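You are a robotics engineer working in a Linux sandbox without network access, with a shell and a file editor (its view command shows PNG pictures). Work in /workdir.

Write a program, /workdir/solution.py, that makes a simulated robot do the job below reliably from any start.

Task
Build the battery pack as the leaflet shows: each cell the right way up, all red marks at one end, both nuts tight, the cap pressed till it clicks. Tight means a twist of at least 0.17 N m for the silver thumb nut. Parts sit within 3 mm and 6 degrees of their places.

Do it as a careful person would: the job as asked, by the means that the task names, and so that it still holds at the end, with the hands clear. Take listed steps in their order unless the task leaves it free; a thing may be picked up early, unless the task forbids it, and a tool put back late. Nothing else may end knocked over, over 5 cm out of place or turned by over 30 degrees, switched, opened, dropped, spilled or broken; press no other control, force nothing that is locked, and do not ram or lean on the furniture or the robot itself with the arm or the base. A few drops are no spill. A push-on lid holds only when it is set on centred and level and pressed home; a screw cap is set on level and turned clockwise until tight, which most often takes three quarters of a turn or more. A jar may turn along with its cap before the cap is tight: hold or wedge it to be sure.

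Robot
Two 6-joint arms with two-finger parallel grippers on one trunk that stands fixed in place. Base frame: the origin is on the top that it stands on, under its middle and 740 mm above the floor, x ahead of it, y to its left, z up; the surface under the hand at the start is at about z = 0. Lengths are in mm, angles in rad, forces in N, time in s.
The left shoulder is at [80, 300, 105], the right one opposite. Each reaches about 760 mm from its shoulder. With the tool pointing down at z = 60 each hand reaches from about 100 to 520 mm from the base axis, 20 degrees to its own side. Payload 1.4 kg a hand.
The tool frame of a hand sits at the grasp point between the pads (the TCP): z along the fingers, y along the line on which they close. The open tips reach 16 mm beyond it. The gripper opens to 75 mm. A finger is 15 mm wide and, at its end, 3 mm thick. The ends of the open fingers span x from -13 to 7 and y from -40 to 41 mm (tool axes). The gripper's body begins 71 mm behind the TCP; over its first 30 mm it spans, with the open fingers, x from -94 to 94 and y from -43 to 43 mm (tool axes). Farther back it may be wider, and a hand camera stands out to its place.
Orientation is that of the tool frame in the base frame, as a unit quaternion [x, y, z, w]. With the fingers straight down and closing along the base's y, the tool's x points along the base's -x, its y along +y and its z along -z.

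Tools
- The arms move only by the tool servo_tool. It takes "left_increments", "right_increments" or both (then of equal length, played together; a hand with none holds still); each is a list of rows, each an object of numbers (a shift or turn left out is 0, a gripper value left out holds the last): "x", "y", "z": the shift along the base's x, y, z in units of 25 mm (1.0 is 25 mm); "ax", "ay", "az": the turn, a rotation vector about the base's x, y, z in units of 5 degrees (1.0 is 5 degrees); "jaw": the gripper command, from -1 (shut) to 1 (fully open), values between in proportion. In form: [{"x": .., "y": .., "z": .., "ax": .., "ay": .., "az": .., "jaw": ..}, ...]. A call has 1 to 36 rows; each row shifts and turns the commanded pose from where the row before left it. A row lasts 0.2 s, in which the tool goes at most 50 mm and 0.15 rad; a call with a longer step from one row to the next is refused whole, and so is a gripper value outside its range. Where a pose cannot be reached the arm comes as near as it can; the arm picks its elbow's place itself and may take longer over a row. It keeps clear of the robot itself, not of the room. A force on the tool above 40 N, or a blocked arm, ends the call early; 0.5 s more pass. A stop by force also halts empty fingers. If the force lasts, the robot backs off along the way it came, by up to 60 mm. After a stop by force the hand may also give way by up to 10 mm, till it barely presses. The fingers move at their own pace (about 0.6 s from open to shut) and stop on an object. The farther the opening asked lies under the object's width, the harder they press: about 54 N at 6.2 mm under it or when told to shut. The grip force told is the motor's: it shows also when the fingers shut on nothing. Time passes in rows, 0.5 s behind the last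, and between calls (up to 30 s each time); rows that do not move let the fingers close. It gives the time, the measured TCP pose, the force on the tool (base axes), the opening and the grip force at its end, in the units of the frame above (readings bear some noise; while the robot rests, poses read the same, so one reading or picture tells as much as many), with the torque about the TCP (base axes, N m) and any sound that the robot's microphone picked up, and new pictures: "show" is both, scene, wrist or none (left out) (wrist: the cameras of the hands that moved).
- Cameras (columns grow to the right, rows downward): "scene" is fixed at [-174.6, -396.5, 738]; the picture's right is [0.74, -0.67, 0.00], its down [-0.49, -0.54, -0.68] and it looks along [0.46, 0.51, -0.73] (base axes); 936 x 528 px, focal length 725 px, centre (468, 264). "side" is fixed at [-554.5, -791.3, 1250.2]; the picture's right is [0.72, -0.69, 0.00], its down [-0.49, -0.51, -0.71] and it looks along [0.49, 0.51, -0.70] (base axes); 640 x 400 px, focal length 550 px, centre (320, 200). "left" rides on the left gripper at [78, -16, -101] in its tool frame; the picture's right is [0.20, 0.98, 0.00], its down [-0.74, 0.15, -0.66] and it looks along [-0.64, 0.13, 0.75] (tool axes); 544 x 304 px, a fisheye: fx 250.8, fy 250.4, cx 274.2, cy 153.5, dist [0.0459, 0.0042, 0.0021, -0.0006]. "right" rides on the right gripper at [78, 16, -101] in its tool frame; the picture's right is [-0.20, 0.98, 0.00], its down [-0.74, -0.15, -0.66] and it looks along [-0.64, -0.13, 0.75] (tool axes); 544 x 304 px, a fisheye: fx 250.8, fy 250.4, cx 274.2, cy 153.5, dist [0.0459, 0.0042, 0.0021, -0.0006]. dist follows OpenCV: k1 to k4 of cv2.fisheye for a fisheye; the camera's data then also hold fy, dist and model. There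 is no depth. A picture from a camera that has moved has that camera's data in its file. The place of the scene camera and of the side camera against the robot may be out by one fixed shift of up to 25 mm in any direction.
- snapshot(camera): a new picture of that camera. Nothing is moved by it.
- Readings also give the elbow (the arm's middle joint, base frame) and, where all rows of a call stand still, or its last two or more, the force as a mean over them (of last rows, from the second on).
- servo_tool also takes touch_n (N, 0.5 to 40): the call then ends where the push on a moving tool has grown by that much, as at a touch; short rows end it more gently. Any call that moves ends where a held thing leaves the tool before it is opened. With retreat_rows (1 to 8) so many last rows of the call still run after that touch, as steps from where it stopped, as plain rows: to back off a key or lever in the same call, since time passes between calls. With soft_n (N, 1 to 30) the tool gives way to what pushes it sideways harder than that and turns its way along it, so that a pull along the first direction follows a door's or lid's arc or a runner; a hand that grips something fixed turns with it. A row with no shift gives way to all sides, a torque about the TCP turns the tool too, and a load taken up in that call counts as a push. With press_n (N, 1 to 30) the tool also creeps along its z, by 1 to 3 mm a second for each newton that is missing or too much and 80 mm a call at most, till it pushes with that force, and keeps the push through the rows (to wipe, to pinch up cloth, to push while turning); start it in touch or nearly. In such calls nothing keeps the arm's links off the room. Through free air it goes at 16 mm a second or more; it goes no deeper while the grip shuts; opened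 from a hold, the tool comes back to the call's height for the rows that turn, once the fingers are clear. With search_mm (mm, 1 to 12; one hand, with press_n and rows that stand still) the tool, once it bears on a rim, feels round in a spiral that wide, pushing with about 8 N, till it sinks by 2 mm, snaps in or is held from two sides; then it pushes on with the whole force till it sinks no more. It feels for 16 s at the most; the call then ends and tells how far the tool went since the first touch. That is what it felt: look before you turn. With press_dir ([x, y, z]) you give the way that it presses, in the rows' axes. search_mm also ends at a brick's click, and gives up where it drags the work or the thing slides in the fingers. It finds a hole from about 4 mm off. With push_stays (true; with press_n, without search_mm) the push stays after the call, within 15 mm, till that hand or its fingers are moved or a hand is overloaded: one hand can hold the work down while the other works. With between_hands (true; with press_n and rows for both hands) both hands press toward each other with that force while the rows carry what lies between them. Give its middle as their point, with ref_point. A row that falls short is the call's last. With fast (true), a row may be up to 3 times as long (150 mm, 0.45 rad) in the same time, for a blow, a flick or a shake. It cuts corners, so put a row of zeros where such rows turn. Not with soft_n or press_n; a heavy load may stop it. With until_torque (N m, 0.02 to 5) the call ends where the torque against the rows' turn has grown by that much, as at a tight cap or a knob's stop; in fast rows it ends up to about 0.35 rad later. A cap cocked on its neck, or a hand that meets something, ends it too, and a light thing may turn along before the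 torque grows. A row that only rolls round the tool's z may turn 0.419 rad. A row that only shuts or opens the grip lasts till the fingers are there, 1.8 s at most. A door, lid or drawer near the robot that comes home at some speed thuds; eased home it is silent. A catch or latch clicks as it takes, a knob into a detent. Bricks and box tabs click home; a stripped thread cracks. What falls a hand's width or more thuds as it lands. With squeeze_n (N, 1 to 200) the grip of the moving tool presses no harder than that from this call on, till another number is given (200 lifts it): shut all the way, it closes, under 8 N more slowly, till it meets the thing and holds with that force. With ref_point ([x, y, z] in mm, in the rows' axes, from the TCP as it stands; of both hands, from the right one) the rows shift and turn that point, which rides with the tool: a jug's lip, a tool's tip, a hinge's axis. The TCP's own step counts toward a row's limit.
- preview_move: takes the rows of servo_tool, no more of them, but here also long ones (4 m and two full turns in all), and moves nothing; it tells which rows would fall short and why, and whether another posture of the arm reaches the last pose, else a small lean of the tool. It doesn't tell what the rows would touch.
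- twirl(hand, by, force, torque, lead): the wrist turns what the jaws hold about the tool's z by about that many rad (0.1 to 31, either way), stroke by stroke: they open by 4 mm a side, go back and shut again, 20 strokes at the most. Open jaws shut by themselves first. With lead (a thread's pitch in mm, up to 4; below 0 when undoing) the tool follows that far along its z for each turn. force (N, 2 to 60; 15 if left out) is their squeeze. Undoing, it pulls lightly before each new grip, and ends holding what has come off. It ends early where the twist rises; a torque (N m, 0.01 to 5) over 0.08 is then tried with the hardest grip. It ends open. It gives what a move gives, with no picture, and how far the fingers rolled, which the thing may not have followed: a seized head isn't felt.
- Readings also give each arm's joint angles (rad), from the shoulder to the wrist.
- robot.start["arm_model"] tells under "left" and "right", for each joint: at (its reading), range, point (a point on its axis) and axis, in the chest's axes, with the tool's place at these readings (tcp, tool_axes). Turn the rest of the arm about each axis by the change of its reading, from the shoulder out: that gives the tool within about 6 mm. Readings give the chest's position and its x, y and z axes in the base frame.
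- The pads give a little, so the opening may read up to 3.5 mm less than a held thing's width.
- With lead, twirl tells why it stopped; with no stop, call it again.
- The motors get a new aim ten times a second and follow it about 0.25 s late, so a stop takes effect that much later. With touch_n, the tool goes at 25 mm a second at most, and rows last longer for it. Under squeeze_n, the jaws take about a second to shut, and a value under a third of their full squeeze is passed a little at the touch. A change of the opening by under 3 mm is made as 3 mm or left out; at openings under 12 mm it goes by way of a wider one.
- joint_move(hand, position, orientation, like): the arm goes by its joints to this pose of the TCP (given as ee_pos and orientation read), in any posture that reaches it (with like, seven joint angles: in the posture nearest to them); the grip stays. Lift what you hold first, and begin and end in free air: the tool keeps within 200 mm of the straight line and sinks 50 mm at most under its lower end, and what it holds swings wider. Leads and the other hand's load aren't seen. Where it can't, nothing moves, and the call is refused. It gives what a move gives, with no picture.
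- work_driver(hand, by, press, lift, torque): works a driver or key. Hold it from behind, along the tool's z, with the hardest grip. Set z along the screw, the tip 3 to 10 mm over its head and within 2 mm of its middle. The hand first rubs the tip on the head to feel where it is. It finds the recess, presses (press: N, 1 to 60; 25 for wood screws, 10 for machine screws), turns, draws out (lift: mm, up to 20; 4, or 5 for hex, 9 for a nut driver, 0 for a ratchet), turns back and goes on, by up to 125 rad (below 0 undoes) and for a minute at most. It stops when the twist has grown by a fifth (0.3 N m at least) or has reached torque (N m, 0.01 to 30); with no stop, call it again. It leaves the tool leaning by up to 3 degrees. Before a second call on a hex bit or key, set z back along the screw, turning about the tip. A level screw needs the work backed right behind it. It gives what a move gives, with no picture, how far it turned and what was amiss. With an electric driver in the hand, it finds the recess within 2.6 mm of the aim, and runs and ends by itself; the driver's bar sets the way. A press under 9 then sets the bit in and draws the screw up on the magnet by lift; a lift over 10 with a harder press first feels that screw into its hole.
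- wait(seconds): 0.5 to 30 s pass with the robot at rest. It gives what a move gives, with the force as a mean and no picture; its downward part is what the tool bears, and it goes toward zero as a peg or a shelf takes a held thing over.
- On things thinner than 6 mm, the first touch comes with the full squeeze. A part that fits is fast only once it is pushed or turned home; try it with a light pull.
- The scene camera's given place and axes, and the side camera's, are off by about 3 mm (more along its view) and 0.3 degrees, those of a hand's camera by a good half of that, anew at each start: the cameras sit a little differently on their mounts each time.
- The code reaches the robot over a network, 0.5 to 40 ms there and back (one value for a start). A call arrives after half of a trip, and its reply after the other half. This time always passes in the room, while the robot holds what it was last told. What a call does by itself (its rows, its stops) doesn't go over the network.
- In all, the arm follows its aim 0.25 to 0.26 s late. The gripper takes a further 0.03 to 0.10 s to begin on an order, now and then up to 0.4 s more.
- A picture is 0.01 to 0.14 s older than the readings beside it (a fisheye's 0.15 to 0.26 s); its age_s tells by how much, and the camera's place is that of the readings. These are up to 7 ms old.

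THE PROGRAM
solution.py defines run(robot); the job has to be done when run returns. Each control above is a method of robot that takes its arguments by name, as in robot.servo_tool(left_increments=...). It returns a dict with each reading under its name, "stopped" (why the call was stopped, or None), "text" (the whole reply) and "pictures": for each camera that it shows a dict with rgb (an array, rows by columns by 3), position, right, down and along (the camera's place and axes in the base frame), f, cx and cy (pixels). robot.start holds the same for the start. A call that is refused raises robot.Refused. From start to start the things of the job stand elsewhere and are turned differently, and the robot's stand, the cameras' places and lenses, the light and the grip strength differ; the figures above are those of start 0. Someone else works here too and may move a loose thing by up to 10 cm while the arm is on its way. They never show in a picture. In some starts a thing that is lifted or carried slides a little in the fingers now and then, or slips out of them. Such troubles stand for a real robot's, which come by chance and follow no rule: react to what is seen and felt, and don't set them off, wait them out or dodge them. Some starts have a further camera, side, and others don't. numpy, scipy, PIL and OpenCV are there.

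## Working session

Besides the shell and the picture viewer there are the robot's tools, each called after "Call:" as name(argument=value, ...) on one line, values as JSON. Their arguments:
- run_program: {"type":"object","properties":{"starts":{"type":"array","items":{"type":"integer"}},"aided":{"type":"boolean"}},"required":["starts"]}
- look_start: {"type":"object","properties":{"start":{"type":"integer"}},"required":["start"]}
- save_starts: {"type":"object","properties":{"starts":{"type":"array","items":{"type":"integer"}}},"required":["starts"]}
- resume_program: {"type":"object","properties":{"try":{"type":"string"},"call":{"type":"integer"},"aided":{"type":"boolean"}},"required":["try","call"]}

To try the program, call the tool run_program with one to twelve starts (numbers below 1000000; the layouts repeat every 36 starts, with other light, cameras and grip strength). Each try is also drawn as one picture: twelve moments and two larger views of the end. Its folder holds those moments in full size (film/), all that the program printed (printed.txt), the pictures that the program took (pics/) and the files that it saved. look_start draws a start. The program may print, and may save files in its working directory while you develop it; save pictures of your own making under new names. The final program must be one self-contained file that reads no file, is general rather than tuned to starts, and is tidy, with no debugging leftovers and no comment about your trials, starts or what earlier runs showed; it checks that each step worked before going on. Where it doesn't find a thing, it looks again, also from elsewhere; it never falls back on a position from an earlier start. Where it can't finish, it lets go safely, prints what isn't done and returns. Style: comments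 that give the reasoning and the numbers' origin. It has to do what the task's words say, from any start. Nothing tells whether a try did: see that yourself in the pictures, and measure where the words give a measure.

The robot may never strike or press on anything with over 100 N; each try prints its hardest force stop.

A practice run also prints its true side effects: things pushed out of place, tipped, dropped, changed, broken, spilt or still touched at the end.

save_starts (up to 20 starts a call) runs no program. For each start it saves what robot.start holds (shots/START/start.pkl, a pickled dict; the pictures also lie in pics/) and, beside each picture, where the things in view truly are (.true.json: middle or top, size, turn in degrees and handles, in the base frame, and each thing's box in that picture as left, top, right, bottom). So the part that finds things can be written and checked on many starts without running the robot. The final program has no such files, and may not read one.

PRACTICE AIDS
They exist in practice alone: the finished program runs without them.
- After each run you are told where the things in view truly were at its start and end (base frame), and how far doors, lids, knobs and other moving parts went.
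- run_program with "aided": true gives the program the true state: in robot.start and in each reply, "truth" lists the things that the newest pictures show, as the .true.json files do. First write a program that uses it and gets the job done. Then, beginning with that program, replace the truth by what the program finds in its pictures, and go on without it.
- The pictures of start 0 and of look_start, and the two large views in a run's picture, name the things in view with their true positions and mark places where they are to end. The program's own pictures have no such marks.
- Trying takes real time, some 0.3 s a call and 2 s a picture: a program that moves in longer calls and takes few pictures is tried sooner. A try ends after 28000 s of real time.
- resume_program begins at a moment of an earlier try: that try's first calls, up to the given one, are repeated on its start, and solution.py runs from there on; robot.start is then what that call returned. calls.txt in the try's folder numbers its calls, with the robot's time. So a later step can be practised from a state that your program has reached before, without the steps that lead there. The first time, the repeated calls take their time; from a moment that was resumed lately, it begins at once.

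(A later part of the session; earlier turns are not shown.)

View /workdir/v/b.png

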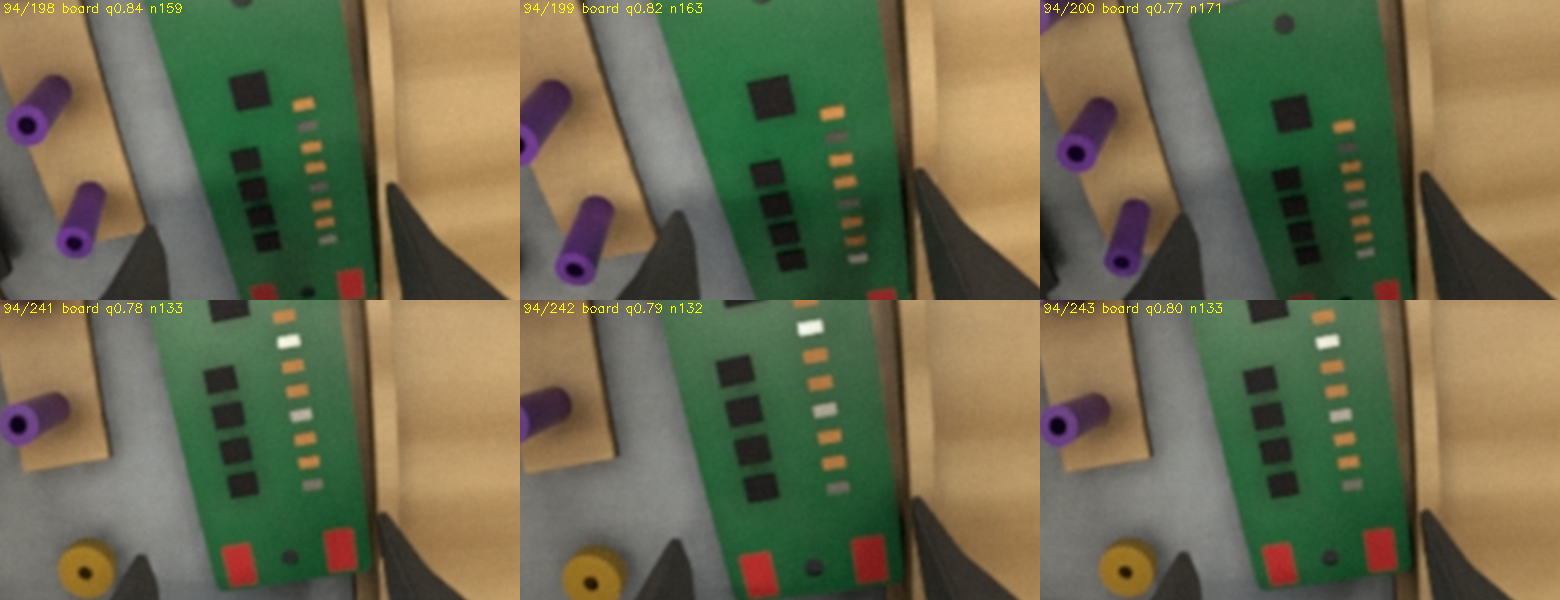

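View /workdir/v/a.png

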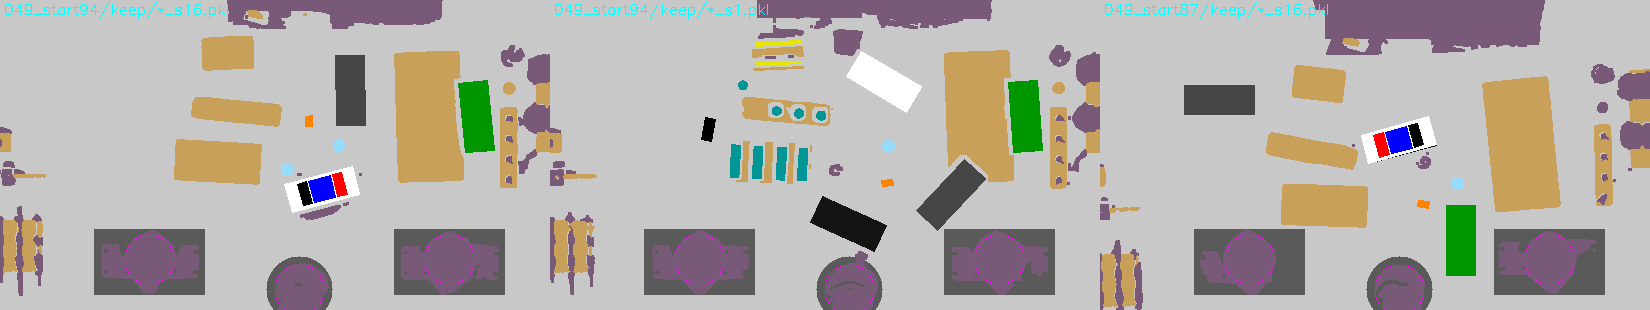

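```bash
cd /workdir && grep -n -B22 -A12 "# shove" runs/049_start94/trace.txt | cut -c1-200 | head -60; awk 'index($0,"STEP 16 "){p=1} p' runs/049_start87/trace.txt | grep -v look_round | head -50 | cut -c1-200; ./py dev/sf.py 049_start87 k=2 w=260 h=170 c=3 raw=1 kind=board 224 225 228 229 232 233
```

```text
1038-626 t1121.2 attempt>fit>bring>fetch>seek><genexpr>>put_aside>relocate>take>close_in>glide n3  r[352.7, -353.1, 26.4] F[1, -2, 7] w66.5  
1039-627 t1122.0 attempt>fit>bring>fetch>seek><genexpr>>put_aside>relocate>take>close_in>settle n1  r[352.3, -352.9, 26.3] F[0, -4, 10] w66.4  
1040-628 t1122.7 attempt>fit>bring>fetch>seek><genexpr>>put_aside>relocate>take>close_in>settle n1  r[352.4, -352.6, 25.9] F[0, -3, 12] w66.4  
1041-629 t1123.4 attempt>fit>bring>fetch>seek><genexpr>>put_aside>relocate>take>close_in>settle n1  r[352.3, -352.3, 25.3] F[-1, -4, 16] w66.3  
1042-630 t1124.1 attempt>fit>bring>fetch>seek><genexpr>>put_aside>relocate>take>close_in>settle n1  r[352.3, -351.9, 25.1] F[0, -4, 18] w66.3  
1043-631 t1124.8 attempt>fit>bring>fetch>seek><genexpr>>put_aside>relocate>take>close_in>settle n1  r[352.4, -352.2, 24.8] F[-1, -5, 22] w66.3  
1044-   # grip miss [-0.4 -0.8 -7.3]
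1045-   # FAILED no hand can get at the board
1046-632 t1126.5 attempt>back_off>jaws n2  r[352.9, -353.2, 27.0] F[1, 0, 2] w75.0  
1047-633 t1128.4 attempt>back_off>withdraw>glide n7  r[351.4, -357.4, 64.7] F[-3, 2, -1] w75.0  
1048-634 t1130.5 attempt>back_off>park>travel n7  r[269.4, -350.7, 235.7] F[-2, 0, -3] w75.0  
1049-   # relocate board right 9.36 [ 6. -2. 20.]
1050-635 t1134.3 attempt>shove>close_in>travel n15  r[347.5, -351.5, 65.3] F[-1, -1, 1] w0.0  
1051-636 t1135.0 attempt>shove>close_in>sight>see>look n1 {'show': 'wrist'} r[347.3, -352.0, 65.4] F[0, 0, 1] w0.0  
1052-   # fit204 r board q0.76 n165 ok d[0.2, 0.7, -0.0] [0.0, -0.0, -0.1] sd[1.4, 1.3, 1.2]
1053-637 t1135.9 attempt>shove>close_in>glide n2  r[347.9, -352.9, 43.9] F[-1, -1, 0] w0.0  
1054-638 t1136.7 attempt>shove>close_in>sight>see>look n1 {'show': 'wrist'} r[347.8, -352.9, 44.0] F[0, 0, 1] w0.0  
1055-   # fit205 r board q0.67 n160 ok d[-0.1, 0.6, -0.1] [0.1, 0.0, -0.0] sd[0.8, 0.6, 0.8]
1056-639 t1137.8 attempt>shove>close_in>glide n3  r[347.7, -353.4, 27.1] F[0, 1, 1] w0.0  
1057-640 t1138.5 attempt>shove>close_in>settle n1  r[347.6, -353.5, 25.0] F[0, 1, 2] w0.0  
1058-641 t1139.3 attempt>shove>close_in>settle n1  r[347.9, -353.0, 25.0] F[0, 1, 2] w0.0  
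1059-   # grip miss [-0.4 -0.  -0.9]
1060:   # shove [ 0. -6. -2.]
1061-642 t1140.2 attempt>shove>glide n2  r[348.0, -353.3, 24.5] F[1, -1, 5] w0.0  
1062-643 t1141.2 attempt>shove>glide n2  r[348.0, -351.9, 24.1] F[2, -2, 6] w0.0  
1063-644 t1141.9 attempt>shove n1  r[347.7, -353.7, 24.0] F[0, 0, 6] w0.0  
1064-645 t1142.6 attempt>shove n1  r[347.7, -354.0, 24.0] F[-1, 2, 6] w0.0  
1065-646 t1143.3 attempt>shove n1  r[347.7, -354.5, 23.9] F[0, 3, 5] w0.0  
1066-647 t1144.8 attempt>shove>withdraw>glide n5  r[345.0, -354.7, 62.7] F[-2, 2, -2] w0.0  
1067-648 t1146.7 attempt>survey>look_round>travel n6  l[387.1, 306.3, 221.9] F[3, 0, 2] w0.0  
1068-649 t1150.8 attempt>survey>look_round>travel n17  r[392.2, -297.4, 217.5] F[-6, -2, -5] w0.0  
1069-650 t1156.4 attempt>survey>look_round>both n25  l[424.4, 268.1, 238.9] F[-1, -1, -1] w0.0 r[440.7, -327.9, 235.9] F[-2, -2, -1] w0.0  
1070-651 t1157.1 attempt>survey>look_round>look n1 {'show': 'wrist'} l[424.4, 268.1, 238.9] F[-1, 0, -1] w0.0 r[440.7, -328.0, 235.9] F[-1, -2, -2] w0.0  
1071-652 t1158.8 attempt>survey>look_round>both n6  l[333.8, 358.6, 233.0] F[2, 2, 2] w0.0 r[345.6, -232.1, 229.5] F[1, 4, 2] w0.0  
1072-653 t1159.5 attempt>survey>look_round>look n1 {'show': 'wrist'} l[333.5, 358.1, 232.9] F[0, 0, 0] w0.0 r[345.2, -231.4, 230.1] F[1, 1, 1] w0.0  
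   # STEP 16 put in the board at x 0, y 0 of the case
   # plan board left 0.12 pitch 8 [-4.  0. 15.]
766 t1302.4 attempt>fit>bring>fetch>park>travel n23  r[257.6, -360.3, 231.5] F[0, 0, 0] w41.8  
767 t1307.7 attempt>fit>bring>fetch>take>close_in>travel n21  l[81.7, -136.5, 70.3] F[-1, 2, -1] w74.8  
768 t1308.4 attempt>fit>bring>fetch>take>close_in>sight>see>look n1 {'show': 'wrist'} l[81.8, -136.4, 70.5] F[0, 1, -1] w74.8  
   # fit224 l board q0.85 n139 ok d[-0.2, -0.5, 2.0] [0.5, -0.5, -0.0] sd[3.2, 3.2, 4.2]
769 t1309.3 attempt>fit>bring>fetch>take>close_in>glide n2  l[82.0, -138.0, 51.5] F[0, 2, 0] w74.8  
770 t1310.1 attempt>fit>bring>fetch>take>close_in>sight>see>look n1 {'show': 'wrist'} l[82.0, -137.9, 51.7] F[-1, 1, 1] w74.8  
   # fit225 l board q0.85 n154 ok d[-0.2, 0.2, -0.5] [0.2, -0.0, -0.0] sd[0.7, 0.8, 1.0]
771 t1311.2 attempt>fit>bring>fetch>take>close_in>glide n3  l[81.3, -139.1, 33.6] F[1, -1, 1] w74.8  
772 t1311.9 attempt>fit>bring>fetch>take>close_in>settle n1  l[81.5, -139.0, 33.8] F[-1, 0, 0] w74.8  left hand out of reach, approached as far as the arm can: row 1 (row 1: the arm would meet the rob
   # grip miss [-0.5 -1.4 -8.2]
   # FAILED no hand can get at the board
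773 t1312.9 attempt>back_off>jaws n2  l[81.5, -139.0, 33.8] F[0, 0, 1] w74.8  
774 t1314.2 attempt>back_off>withdraw>glide n4  l[81.8, -135.4, 68.1] F[0, 1, -1] w74.8  
775 t1319.4 attempt>back_off>park>travel n21  l[277.0, 346.8, 238.5] F[1, 0, 1] w74.8  
   # relocate board right 1.34 [ 7. -0. 20.]
776 t1327.0 attempt>shove>close_in>travel n33  r[113.3, -130.8, 66.6] F[0, 1, 1] w0.0  
777 t1327.8 attempt>shove>close_in>sight>see>look n1 {'show': 'wrist'} r[113.4, -130.9, 66.6] F[0, 0, 0] w0.0  
   # fit226 r board q0.51 n111 ok d[0.5, 0.9, -0.9] [0.2, -0.1, 0.0] sd[1.4, 1.5, 1.4]
778 t1328.8 attempt>shove>close_in>glide n2  r[113.4, -129.3, 43.7] F[0, 0, 1] w0.0  
779 t1329.5 attempt>shove>close_in>sight>see>look n1 {'show': 'wrist'} r[112.9, -129.7, 43.3] F[1, 1, 1] w0.0  
   # fit227 r board q0.63 n94 ok d[-0.2, 0.6, -0.7] [0.0, 0.1, -0.0] sd[0.6, 1.0, 0.9]
780 t1330.7 attempt>shove>close_in>glide n3  r[113.0, -128.2, 26.3] F[-1, -1, 2] w0.0  
781 t1331.4 attempt>shove>close_in>settle n1  r[114.0, -128.1, 24.1] F[1, 0, 1] w0.0  
   # grip miss [ 0.5 -0.1 -0.2]
   # shove [-24.  -6.  -4.]
782 t1332.5 attempt>shove>glide n3  r[113.5, -127.6, 21.9] F[-1, 1, 8] w0.0  
783 t1334.2 attempt>shove>glide n6  r[100.5, -128.1, 22.7] F[2, 0, 6] w0.0  
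784 t1335.4 attempt>shove n3  r[89.9, -131.0, 23.0] F[3, 0, 9] w0.0  
785 t1336.1 attempt>shove n1  r[89.0, -131.3, 22.8] F[2, 2, 7] w0.0  
786 t1336.8 attempt>shove n1  r[89.1, -132.0, 22.9] F[1, 3, 6] w0.0  
787 t1338.3 attempt>shove>withdraw>glide n5  r[88.1, -135.8, 61.4] F[0, -1, -2] w0.0  
   # pack 0.95 [ 0.06 -0.23 -0.06  0.    0.   -0.  ]
   # found cover [379. 360.  -2.] -90 0 0.83
   # found board [  73. -128.    3.] 1 1 0.69
   # found nut [ 213. -116.    1.] 0 1 0.74
   # found cap [170. -48.   0.] 80 1 0.64
   # plan board right 0.35 pitch 8 [ 4. -0. 15.]
812 t1410.0 attempt>fit>bring>fetch>take>close_in>travel n36  r[84.6, -133.8, 58.4] F[-1, 1, 1] w74.4  
813 t1410.7 attempt>fit>bring>fetch>take>close_in>sight>see>look n1 {'show': 'wrist'} r[84.7, -133.9, 58.4] F[0, 0, 0] w74.4  
   # fit228 r board q0.54 n154 ok d[-0.4, 0.8, 0.1] [0.2, -0.0, 0.1] sd[3.1, 3.2, 4.1]
814 t1411.7 attempt>fit>bring>fetch>take>close_in>glide n2  r[84.2, -133.6, 37.0] F[0, 0, 1] w74.4  
815 t1412.4 attempt>fit>bring>fetch>take>close_in>sight>see>look n1 {'show': 'wrist'} r[84.2, -133.7, 37.1] F[0, 0, 0] w74.4  
   # fit229 r board q0.56 n162 ok d[-0.2, -0.0, -0.5] [0.1, -0.1, -0.0] sd[0.6, 1.0, 0.9]
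816 t1413.6 attempt>fit>bring>fetch>take>close_in>glide n3  r[84.4, -133.8, 28.4] F[1, 0, 1] w74.4  right hand out of reach, approached as far as the arm can: row 3 (row 3: the arm would meet the robo
817 t1414.3 attempt>fit>bring>fetch>take>close_in>settle n1  r[84.4, -133.8, 28.4] F[0, 0, 0] w74.4  right hand out of reach, approached as far as the arm can: row 1 (row 1: the arm would meet the rob
   # grip miss [ -1.4   1.1 -10.5]
   # FAILED no hand can get at the board
818 t1415.2 attempt>back_off>jaws n2  r[84.4, -133.8, 28.4] F[0, -1, 0] w74.4  
```

View /workdir/v/a.png

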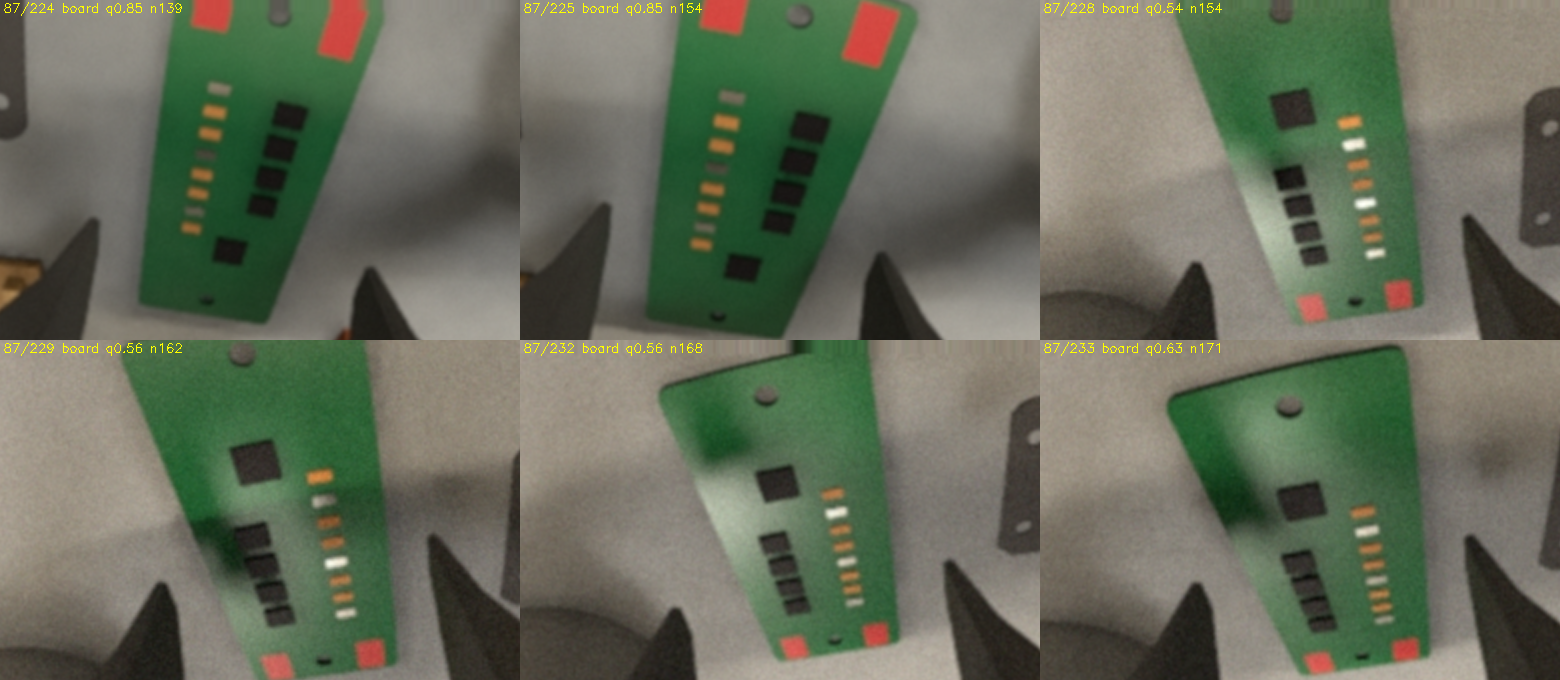

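```bash
cd /workdir && grep -n -A16 "def own_gap" src/*.py; grep -n -A4 "def arm_base" src/*.py; grep -h "meet the rob" runs/049_*/trace.txt | cut -c1-150 | awk '{print $3,$5,$6,$7,$8}' | sort | uniq -c | sort -rn | head -20; grep -h "set down" runs/04[79]_*/trace.txt | sed 's/.*set down//' | tr '\n' ';' | cut -c1-3500
```

```text
src/10_geometry.py:160:def own_gap(M, q, hand):
src/10_geometry.py-161-    """How far the hand is from that limit, for one tool pose and its joints or stacks of them."""
src/10_geometry.py-162-    balls = HAND_BALLS[:, :3] @ np.swapaxes(M[..., :3, :3], -1, -2) + M[..., None, :3, 3] - arm_base(hand)
src/10_geometry.py-163-    out = np.stack([np.cos(q[..., :1]), np.sin(q[..., :1]), 0 * q[..., :1]], -1)
src/10_geometry.py-164-    upper = np.sin(q[..., 1:2, None]) * out + np.cos(q[..., 1:2, None]) * (0, 0, 1)
src/10_geometry.py-165-    along = np.clip(((balls - 20 * out) * upper).sum(-1, keepdims=True), 0, 264)
src/10_geometry.py-166-    to_arm = np.linalg.norm(balls - 20 * out - along * upper, axis=-1)
src/10_geometry.py-167-    to_base = np.linalg.norm(balls - np.clip(balls, (0, 0, -76), 0), axis=-1) - 8
src/10_geometry.py-168-    return np.nan_to_num((np.minimum(to_arm, to_base) - HAND_BALLS[:, 3]).min(-1), nan=-99)
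src/10_geometry.py-169-
src/10_geometry.py-170-
src/10_geometry.py-171-def joint_twists(q, hand):
src/10_geometry.py-172-    """The twist of the tool, in its own axes, for a unit turn of each joint."""
src/10_geometry.py-173-    *links, tool = link_poses(q, hand)
src/10_geometry.py-174-    return np.stack([adjoint(inv(tool) @ L)[:, 3 + axis] for L, axis in zip(links, JOINT_AXIS)], 1)
src/10_geometry.py-175-
src/10_geometry.py-176-
src/10_geometry.py:112:def arm_base(hand):
src/10_geometry.py-113-    return np.array([60, 300 * SIDE[hand], 105.0])
src/10_geometry.py-114-
src/10_geometry.py-115-
src/10_geometry.py-116-def link_poses(q, hand):
     34 left would fall short: row
      6 right would fall short: row
      1 attempt>fit>bring>fetch>take>close_in>settle r[84.4, -133.8, 28.4] F[0,
      1 attempt>fit>bring>fetch>take>close_in>settle r[75.5, -132.4, 23.0] F[-1,
      1 attempt>fit>bring>fetch>take>close_in>settle r[74.3, -134.6, 29.3] F[0,
      1 attempt>fit>bring>fetch>take>close_in>settle l[81.5, -139.0, 33.8] F[-1,
      1 attempt>fit>bring>fetch>take>close_in>glide r[84.4, -133.8, 28.4] F[1,
      1 attempt>fit>bring>fetch>take>close_in>glide r[75.6, -132.3, 23.2] F[-1,
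      1 attempt>fit>bring>fetch>take>close_in>glide r[74.1, -134.6, 29.3] F[0,
 [280. 340.   0.] -150; [ 340. -200.    0.] -90; [166. -60.   0.] -75; [280. 360.   0.] 30; [280. 360.   0.] 60; [380.  20.   0.] -120; [320. 400.   0.] -60; [280. 280.   0.] -150; [226.  12.   0.] 90; [220. 480.   0.] -120; [ 380. -100.    0.] 0; [420. 120.   0.] -30; [238.  12.   0.] 90; [160. 100.   0.] 0; [ 380. -100.    0.] 0; [300. 300.   0.] 90; [262. -24.   0.] 90; [460. 280.   0.] -90; [ 420. -180.    0.] 0; [214. -36.   0.] -105; [286.   0.   0.] -90; [ 280. -320.    0.] 0; [140. 100.   0.] -90; [238. -36.   0.] 90; [360. -20.   0.] 120; [420. -40.   0.] 180; [320. 300.   0.] -90; [ 340. -160.    0.] -60; [420. 360.   0.] 90; [460. 120.   0.] -90; [166. -60.   0.] 90; [120. 520.   0.] 150; [262. -24.   0.] 105; [320. 300.   0.] -90; [ 340. -160.    0.] -60; [420. 360.   0.] 90; [260. 440.   0.] -30; [280. 340.   0.] -150; [ 340. -200.    0.] -90; [166. -60.   0.] -75; [460. 180.   0.] -90; [260. 400.   0.] 0; [226.  48.   0.] -90; [400.  80.   0.] 60; [240. 160.   0.] 120; [250. -12.   0.] -90; [420. 120.   0.] -90; [380. 180.   0.] 120; [238.  36.   0.] -90; [ 460. -340.    0.] -90; [298.   0.   0.] -75; [380. 360.   0.] -90; [ 100. -120.    0.] 0; [280. 360.   0.] 60; [240. 440.   0.] 180; [380.   0.   0.] 120; [460. 180.   0.] -150; [460. 120.   0.] 180; [226.  48.   0.] -90; [180. 560.   0.] -30; [274. -84.   0.] -75; [320. 260.   0.] 60; [360. 400.   0.] 120; [400. -60.   0.] 30; [ 460. -300.    0.] 30; [260. 400.   0.] -60; [238. -12.   0.] -90; [340. -20.   0.] 0; [202. -48.   0.] 105; [ 400. -100.    0.] 180; [440.   0.   0.] -150; [420. 180.   0.] 180; [380. 380.   0.] 180; [262.  36.   0.] -105; [440. 440.   0.] -30; [160. 500.   0.] 150;
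```

```bash
cd /workdir && awk 'index($0,"STEP 11 "){p=1} p' runs/049_start85/trace.txt | grep -v look_round | head -90 | cut -c1-190 | tail -48
```

```text
   # fit135 r case q0.51 n67 ok d[0.7, 0.6, -0.1] [-0.1, -0.0, -0.1] sd[1.6, 1.4, 1.6]
   # fit136 r cell q0.75 n37 ok d[0.1, -0.0, 0.4] [-0.0, 0.0, 0.0] sd[1.5, 0.6, 1.1]
   # fit137 r cell q0.79 n20 ok d[0.1, -0.2, -0.8] [0.0, 0.1, -0.0] sd[1.0, 1.2, 1.1]
   # fit138 r cell q0.80 n24 ok d[-0.3, -0.1, -0.5] [0.1, 0.1, -0.0] sd[0.7, 1.0, 1.1]
   # fit139 r cell q0.63 n20 ok d[0.3, 0.1, -0.8] [0.1, 0.1, -0.0] sd[1.4, 0.4, 1.1]
   # fit140 r cell q0.87 n32 ok d[-0.1, 0.0, -0.2] [0.1, 0.0, 0.0] sd[1.5, 0.7, 1.1]
   # fit141 r cell q0.55 n33 BAD d[-0.1, 0.0, -0.3] [0.1, -0.2, -0.0] sd[0.5, 1.3, 1.1]
   # fit142 r cell q0.76 n36 ok d[-0.2, 0.0, -0.3] [0.1, -0.1, -0.0] sd[1.0, 0.8, 1.1]
   # fit143 r cell q0.67 n41 ok d[0.3, 0.1, -0.1] [0.0, -0.3, -0.0] sd[1.4, 0.3, 0.7]
433 t617.0 attempt>fit>insert>enter>glide n6  r[253.5, 4.2, 113.2] F[0, 0, 0] w16.8  
434 t617.8 attempt>fit>insert>enter>see>look n1 {'show': 'wrist'} r[253.4, 4.2, 113.2] F[-1, 0, 1] w16.8  
   # fit144 r case q0.54 n101 ok d[0.6, -0.1, -0.1] [-0.3, -0.0, -0.0] sd[1.2, 0.9, 1.2]
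   # fit145 r cell q0.51 n25 ok d[0.4, 0.1, -0.2] [0.1, -0.4, -0.0] sd[1.4, 0.2, 0.7]
435 t618.6 attempt>fit>insert>enter>settle n1  r[252.9, 3.9, 111.8] F[0, -1, 0] w16.8  
436 t619.3 attempt>fit>insert>enter>settle n1  r[253.8, 5.1, 112.8] F[0, -2, 1] w16.8  
   # hover [ 0.   0.1 -0.5]
437 t620.5 attempt>fit>insert>enter>goes_in>goes_in><genexpr>>lower n3  r[254.6, 6.0, 109.1] F[1, 1, 5] w16.8  
   # lower 25 [-1.1  1.1  4.8]
438 t621.4 attempt>fit>insert>enter>glide n2  r[253.4, 4.0, 109.7] F[0, -1, 0] w16.8  
439 t622.1 attempt>fit>insert>enter>glide n1  r[253.0, 4.4, 111.4] F[1, 1, -1] w16.8  
440 t622.8 attempt>fit>insert>enter>settle n1  r[252.8, 4.4, 111.5] F[0, -1, 1] w16.8  
441 t623.5 attempt>fit>insert>enter>settle n1  r[254.2, 4.8, 113.1] F[0, 0, -1] w16.8  
442 t624.3 attempt>fit>insert>enter>settle n1  r[253.8, 5.0, 113.2] F[0, 0, 0] w16.8  
   # hover [ 0.4  0.2 -0.4]
443 t625.4 attempt>fit>insert>enter>goes_in>goes_in><genexpr>>lower n3  r[253.9, 6.1, 105.5] F[-1, -1, 1] w16.8  
   # lower 25 [-0.6  0.5  1.1]
444 t626.3 attempt>fit>insert>enter>goes_in>goes_in><genexpr>>lower n2  r[253.7, 5.7, 98.1] F[-1, 0, 0] w16.8  
   # lower 21 [-0.3  0.4 -2.2]
445 t627.2 attempt>fit>insert>release>jaws n2  r[253.6, 5.6, 98.0] F[0, 1, 1] w26.0  
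446 t628.3 attempt>fit>insert>release>withdraw>glide n3  r[253.8, 4.1, 126.1] F[-1, 0, 0] w26.0  
447 t629.0 attempt>fit>insert>release>see>look n1 {'show': 'wrist'} r[253.8, 4.1, 126.1] F[0, 0, 0] w26.0  
   # fit146 r case q0.63 n86 ok d[0.3, 0.4, -0.2] [-0.1, 0.0, -0.0] sd[1.3, 1.1, 1.3]
   # fit147 r cell q0.36 n19 BAD d[-0.0, -0.0, -0.9] [-0.4, -1.0, -0.0] sd[1.5, 1.0, 2.2]
448 t630.1 attempt>fit>insert>release>withdraw>glide n2  r[253.9, 4.2, 148.9] F[0, 0, -1] w26.0  
449 t630.8 attempt>fit>insert>release>see>look n1 {'show': 'wrist'} r[254.1, 4.2, 148.8] F[0, 1, -2] w26.0  
   # fit148 r case q0.60 n61 ok d[0.2, 0.4, -0.4] [-0.0, 0.1, -0.1] sd[1.1, 0.8, 1.1]
   # fit149 r cell q0.80 n37 ok d[0.2, -0.1, 0.8] [-0.1, -0.1, 0.0] sd[1.4, 0.6, 1.1]
   # fit150 r cell q0.86 n33 ok d[0.2, 0.0, 0.4] [-0.1, 0.0, -0.0] sd[1.4, 0.7, 1.1]
   # fit151 r cell q0.73 n37 ok d[-0.0, -0.0, 0.2] [-0.0, -0.1, 0.0] sd[1.0, 0.8, 1.0]
   # fit152 r cell q0.71 n35 ok d[-0.1, 0.0, 0.1] [-0.0, -0.2, 0.0] sd[0.5, 1.2, 1.1]
   # fit153 r cell q0.74 n23 ok d[-0.2, -0.2, -0.4] [0.0, 0.0, -0.0] sd[0.6, 0.9, 1.1]
   # fit154 r cell q0.72 n20 ok d[0.1, -0.1, -0.2] [0.0, 0.0, -0.0] sd[1.0, 1.1, 1.0]
   # fit155 r cell q0.72 n20 ok d[0.3, 0.0, -0.5] [0.0, 0.1, 0.0] sd[1.3, 0.3, 1.0]
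   # fit156 r cell q0.44 n17 BAD d[-0.0, -0.1, -0.5] [-0.7, -1.1, -0.0] sd[1.5, 1.0, 2.2]
450 t632.0 attempt>fit>insert>release>withdraw>glide n2  r[254.5, 3.3, 172.5] F[-1, -1, -5] w26.0  
451 t632.8 attempt>fit>insert>release>see>look n1 {'show': 'wrist'} r[254.3, 3.4, 172.4] F[-1, -1, -1] w26.0  
   # fit157 r case q0.56 n44 ok d[0.9, 0.0, -0.7] [-0.1, 0.1, -0.1] sd[1.1, 0.9, 1.1]
   # fit158 r cell q0.74 n38 ok d[0.2, 0.1, 1.1] [-0.1, -0.0, -0.0] sd[1.5, 0.6, 1.2]
```

```bash
cd /workdir && awk 'index($0,"STEP 11 "){p=1} p' runs/049_start85/trace.txt | grep -v look_round | sed -n 91,135p | cut -c1-190; ./py dev/sf.py 049_start85 k=5 w=70 h=70 c=4 kind=cell 147 156 165 166 && cp v/a.png v/b.png; ./py dev/sf.py 049_start85 k=3 w=150 h=130 c=3 kind=cell raw=1 147 156 165; grep -h "seated" runs/04[379]_*/trace.txt | awk '{print $3}' | sort | uniq -c
```

```text
   # fit159 r cell q0.82 n34 ok d[0.2, -0.1, 0.6] [-0.0, -0.1, 0.0] sd[1.4, 0.7, 1.2]
   # fit160 r cell q0.59 n40 BAD d[-0.1, -0.1, 0.2] [-0.0, -0.2, 0.0] sd[0.5, 1.3, 1.2]
   # fit161 r cell q0.75 n33 ok d[-0.0, -0.1, 0.3] [0.0, -0.2, 0.0] sd[1.0, 0.8, 1.2]
   # fit162 r cell q0.00 n0 BAD d[0.0, 0.0, 0.0] [0.0, 0.0, 0.0] sd[0.6, 0.9, 1.2]
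   # fit163 r cell q0.77 n21 ok d[0.2, -0.3, -0.6] [0.0, 0.1, -0.0] sd[1.0, 1.1, 1.2]
   # fit164 r cell q0.64 n21 ok d[0.2, 0.1, -0.4] [0.0, 0.1, -0.0] sd[1.3, 0.3, 1.2]
   # fit165 r cell q0.73 n10 BAD d[0.1, -0.2, 0.8] [-1.2, 0.4, 0.0] sd[1.5, 1.0, 2.3]
   # seated False [-0.  0.  0.] [-0.  0.  0.]
   # FAILED the cell does not sit in its place
452 t634.1 attempt>back_off>jaws n2  r[254.1, 3.6, 172.4] F[-1, 0, 0] w38.0  
453 t635.5 attempt>back_off>withdraw>glide n4  r[254.3, 2.0, 213.2] F[-3, -2, -4] w38.0  
454 t639.3 attempt>back_off>park>travel n15  r[278.1, -355.3, 242.1] F[0, -1, 2] w38.0  
   # FAILED no hand can get at the cell
   # pack 0.79 [-0.33 -1.47 -3.59 -0.    0.    0.  ]
   # found frame [121. 127.   6.] 87 9 0.9
   # found cover [ 446. -146.   10.] -93 1 0.83
   # found board [ 351. -142.   10.] -92 2 0.62
   # found nut [422. 123.  -6.] 0 2 0.91
   # found cap [381. 180.  -5.] 127 1 0.91
   # found nut [205. 148.  -2.] 0 3 0.82
   # found red plate [166. -78.  -2.] 149 1 0.62
   # found black plate [157.  97.  -1.] 177 3 0.58
   # found blue plate [433.  28.  -6.] 172 1 0.49
   # FAILED no hand can get at the cell
   # pack 0.79 [-0.38 -1.1  -3.06 -0.02 -0.    0.  ]
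   # found frame [121. 127.   6.] 87 9 0.89
   # found cover [ 446. -147.   10.] -93 1 0.79
   # found board [ 351. -142.   11.] -93 1 0.67
   # found nut [422. 123.  -5.] 0 3 0.85
   # found nut [205. 148.  -1.] 0 1 0.83
   # found cap [381. 180.  -5.] 127 0 0.79
   # found black plate [157.  97.  -2.] 177 4 0.62
   # found red plate [166. -78.  -2.] 147 1 0.6
   # found blue plate [433.  28.  -6.] 172 1 0.49
   # FAILED no hand can get at the cell
   # pack 0.79 [ 0.14 -0.93 -3.22 -0.01 -0.01  0.  ]
   # found frame [121. 127.   7.] 87 9 0.89
   # found cover [ 446. -147.   10.] -93 1 0.84
   # found board [ 351. -143.   11.] -93 0 0.65
   # found cap [381. 180.  -5.] 126 1 0.9
   # found nut [422. 122.  -6.] 0 3 0.87
   # found nut [205. 148.  -2.] 0 2 0.82
   # found red plate [166. -78.  -1.] 148 1 0.64
   # found black plate [157.  97.  -1.] 177 2 0.61
   # found blue plate [433.  28.  -6.] 172 0 0.48
      2 False
    651 True
```

View /workdir/v/a.png

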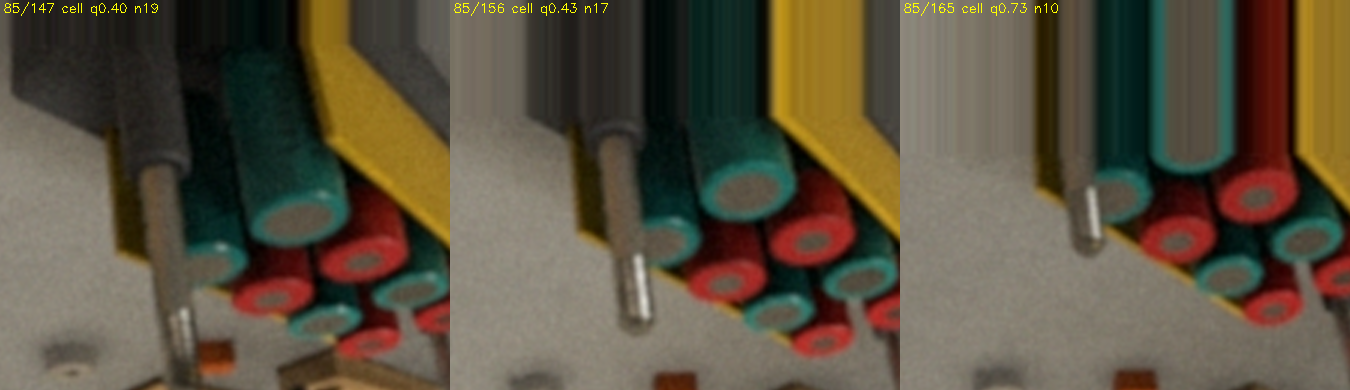

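```bash
cd /workdir && grep -B14 "seated False" runs/04[379]_*/trace.txt | grep -v 049_start85 | cut -c1-170 | head -30; grep -B1 "does not sit" runs/04[379]_*/trace.txt | grep seated; for f in runs/04[79]_*/trace.txt; do awk '/STEP/{k=$7; if(k=="red"||k=="blue"||k=="black")k="plate"} /release>see>look/{n++} /# seated/{print k,n;n=0}' $f; done | sort | uniq -c; cat src/88_fasten.py
```

```text
--
runs/049_start87/trace.txt-   # lower 69.3 [-0.4  0.3  0.6]
runs/049_start87/trace.txt-705 t1236.5 attempt>fit>insert>release>jaws n2  r[310.9, -44.8, 91.5] F[1, 0, 0] w41.8  
runs/049_start87/trace.txt-706 t1237.6 attempt>fit>insert>release>withdraw>glide n3  r[310.6, -46.3, 116.3] F[-2, 0, -2] w41.8  
runs/049_start87/trace.txt-707 t1238.4 attempt>fit>insert>release>see>look n1 {'show': 'wrist'} r[310.6, -46.2, 116.3] F[0, 0, 0] w41.8  
runs/049_start87/trace.txt-   # fit205 r case q0.84 n45 ok d[1.0, 0.7, 0.1] [-0.2, -0.0, -0.2] sd[1.3, 1.6, 1.4]
runs/049_start87/trace.txt-   # fit206 r black plate q0.45 n66 BAD d[0.2, 0.7, -0.3] [0.3, 2.3, -0.2] sd[1.1, 1.1, 2.6]
runs/049_start87/trace.txt-708 t1239.4 attempt>fit>insert>release>withdraw>glide n2  r[309.8, -47.0, 139.0] F[-2, 0, -1] w41.8  
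runs/049_start87/trace.txt-709 t1240.1 attempt>fit>insert>release>see>look n1 {'show': 'wrist'} r[309.8, -47.0, 139.0] F[-1, 0, -1] w41.8  
runs/049_start87/trace.txt-   # fit207 r case q0.94 n48 ok d[-0.0, 0.2, 0.0] [0.1, 0.2, -0.1] sd[0.9, 1.3, 1.2]
runs/049_start87/trace.txt-   # fit208 r black plate q0.42 n58 BAD d[1.0, 0.7, 1.2] [0.8, 3.9, -0.1] sd[1.1, 1.1, 2.7]
runs/049_start87/trace.txt-710 t1241.1 attempt>fit>insert>release>withdraw>glide n2  r[308.7, -47.7, 160.7] F[-5, -1, -4] w41.8  
runs/049_start87/trace.txt-711 t1241.8 attempt>fit>insert>release>see>look n1 {'show': 'wrist'} r[309.1, -47.9, 160.9] F[-2, 0, 0] w41.8  
runs/049_start87/trace.txt-   # fit209 r case q0.92 n48 ok d[-0.0, 0.1, 0.1] [0.1, 0.1, -0.0] sd[0.8, 1.2, 1.2]
runs/049_start87/trace.txt-   # fit210 r black plate q0.30 n66 BAD d[0.0, 0.6, -0.4] [0.0, 1.7, -0.3] sd[1.1, 1.1, 2.8]
runs/049_start87/trace.txt:   # seated False [-0. -0. -0.] [0. 0. 0.]
runs/049_start85/trace.txt-   # seated False [-0.  0.  0.] [-0.  0.  0.]
runs/049_start87/trace.txt-   # seated False [-0. -0. -0.] [0. 0. 0.]
     21 board 1
     19 cap 1
    191 cell 1
      1 cell 3
     21 cover 1
     23 frame 1
     42 nut 1
     48 panel 1
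     65 plate 1
      2 plate 2
      1 plate 3
# ------------------------------------------------------------- nuts and cap

PITCH = 1.0         # mm a turn, as the 6 mm studs have it
TWIST = 0.3         # N m; the task's 0.17 and a margin for the friction in the wrist's reading
NUT_GRIP = GRIPS["nut"][0]
NUT_CLEAR = 46      # the turning hand strays by 5 mm, and a finger that brushed the nut would roll round it


class Fastener(Mover):
    """Turns the nuts and presses the cap on."""

    def hold(self, hand, end):
        """Holds the pack by one end, lest it turn along with a nut."""
        _, grip = Planner(self, hand, self.case).carry(HOLDS[end], self.belief.where(self.case))
        if grip is None:
            raise Stuck("the pack cannot be held where it stands")
        if self.close_in(hand, self.case, grip) > 2:        # the hand must not lean on what has stopped it
            self.glide(hand, shift(z=1) @ self.belief.where(hand), 20)
        if abs(self.jaws(hand, 0) - grip.width) > 4:
            raise Lost("the fingers missed the pack")
        self.belief.shake(self.case, spread(1.5, 1.5, 0.8, 2, 1, 1.5))

    def let_go(self, hand):
        self.jaws(hand, self.width(hand) + 16)
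        self.belief.shake(self.case, spread(1.5, 1.5, 0.5, 1, 1, 1.5))
        self.belief.rest(self.case, 0, 0.2, 0.1)
        self.withdraw(hand, LIFT)
        self.park(hand)

    def screw(self, hand, nut, turns):
        """Turns a nut that is on its stud clockwise, stroke by stroke. True once it is tight."""
        belief = self.belief

        def tool(angle, lift=0):
            # A nut's own heading is of no account, and it is never quite as low as it may seem.
            x, y, z = belief.where(nut)[:3, 3]
            return shift(x, y, z + lift) @ turn(z=angle) @ NUT_GRIP.tool

        def sweep(start, end, step, lift=0, **options):
            angles = np.linspace(start, end, int(abs(end - start) / step) + 2)[1:]
            first, *rest = [fk(self.as_read(hand, tool(a, lift)), hand) for a in angles]
            return self.play({hand: self.line(hand, first, 100) + rest}, **options)

        def angle_now():
            return low + (heading(belief.where(hand) @ inv(NUT_GRIP.tool)) - low + 1) % (2 * np.pi) - 1

        angles, room = np.arange(0, 360, 4) * DEG, Room(self, hand, belief.family(self.case))
        postures = ik(np.array([tool(a) for a in angles]), hand)
        free = [joint_room(q) > 0.1 and room.clearance(q, NUT_CLEAR) > 8 for q in postures]
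        spans = [(free[i:] + free[:i] + [False]).index(False) for i in range(len(free))]
        low = angles[np.argmax(spans)]
        high = low + (max(spans) - 1) * 4 * DEG
        note('span', round(low / DEG), round(high / DEG))
        if high - low < 45 * DEG:
            raise Stuck("the hand has no room to turn the nut")
        self.travel(hand, tool(high, 25), NUT_CLEAR)
        self.see(hand, self.case, nut)
        left, tight = turns * 2 * np.pi, False
        while True:
            self.glide(hand, tool(high), 40)
            self.settle(hand, tool(high), 1, 4, 0)
            if abs(self.jaws(hand, 0) - NUT_GRIP.width) > 3:
                raise Lost("the nut is not on its stud")
            # A stop comes 0.25 s late, so the last turn and a half go slowly.
            near = nut.pose[2, 3] < nut.place.seat + 1.5 * PITCH
            end = max(low, high - left)
            for k in range(12):
                before = angle_now()
                stop = sweep(before, end, 0.04 if near else 0.13, -2, until_torque=TWIST)
                note('stroke', round((before - angle_now()) / DEG), stop, self.reply[hand + '_moment'], nut.pose[2, 3].round(1))
                # A stop may come from friction. A tight nut stops the hand twice in one place.
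                tight = k > 0 and bool(stop) and before - angle_now() < 12 * DEG
                if tight or not stop or angle_now() < end + 4 * DEG:
                    break
            done = high - angle_now()
            left -= done
            nut.pose[2, 3] = max(nut.pose[2, 3] - PITCH * done / (2 * np.pi), nut.place.seat)
            self.jaws(hand, NUT_CLEAR)
            if tight or left < 20 * DEG:
                break
            sweep(angle_now(), high, 0.13, 5)
        self.withdraw(hand, LIFT)
        self.see(hand, self.case, nut)
        note('nut', nut.pose[:3, 3].round(1), tight)
        return tight

    def run_down(self, place, tight):
        """The hand on a nut's side screws it down until it is tight, or else to within a millimetre or two
        of the cover."""
        nut = next(t for t in self.seated() if t.place is place)
        if self.failures > 1:       # the table is nearly bare by now, so there may be a better site
            self.site_case()
        hand, holder = HANDS if self.belief.where(self.case)[1, 0] * place.x > 0 else HANDS[::-1]
        self.park(hand)
        self.hold(holder, -np.sign(place.x))
        for _ in range(3):
            turns = (nut.pose[2, 3] - place.seat) / PITCH
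            stopped = self.screw(hand, nut, turns + (3 if tight else -1))
            done = nut.pose[2, 3] < place.seat + 2 and (stopped or not tight)
            if done:
                break
        self.park(hand)
        self.let_go(holder)
        if not done:
            raise Stuck("the nut does not go down")

    def goes_in(self, hand, place):
        """The cap slips 2 mm over its plug and then has to be pressed. The arm gives by about 2 mm for each
        newton, so the aim sinks in small steps, by 60 mm at most, until the click is heard."""
        if place.kind != "cap":
            return super().goes_in(hand, place)
        if not self.lower(hand, place, place.entry - 2, 1.2):
            return False
        clicked, rest = False, self.reply[hand + "_contact_force"][2]
        for _ in range(24):
            stop = self.play({hand: self.line(hand, shift(z=-2.5) @ self.aims[hand], 10)})
            clicked = any(word in str(self.reply.get("heard")) for word in ("snap", "click"))
            note('press', self.miss(self.held(hand), place.pose(93)).round(2), self.reply[hand + '_contact_force'], clicked)
            if clicked or stop or self.reply[hand + "_contact_force"][2] - rest > 30:
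                break
        self.glide(hand, self.belief.where(hand), 20)
        return clicked
```

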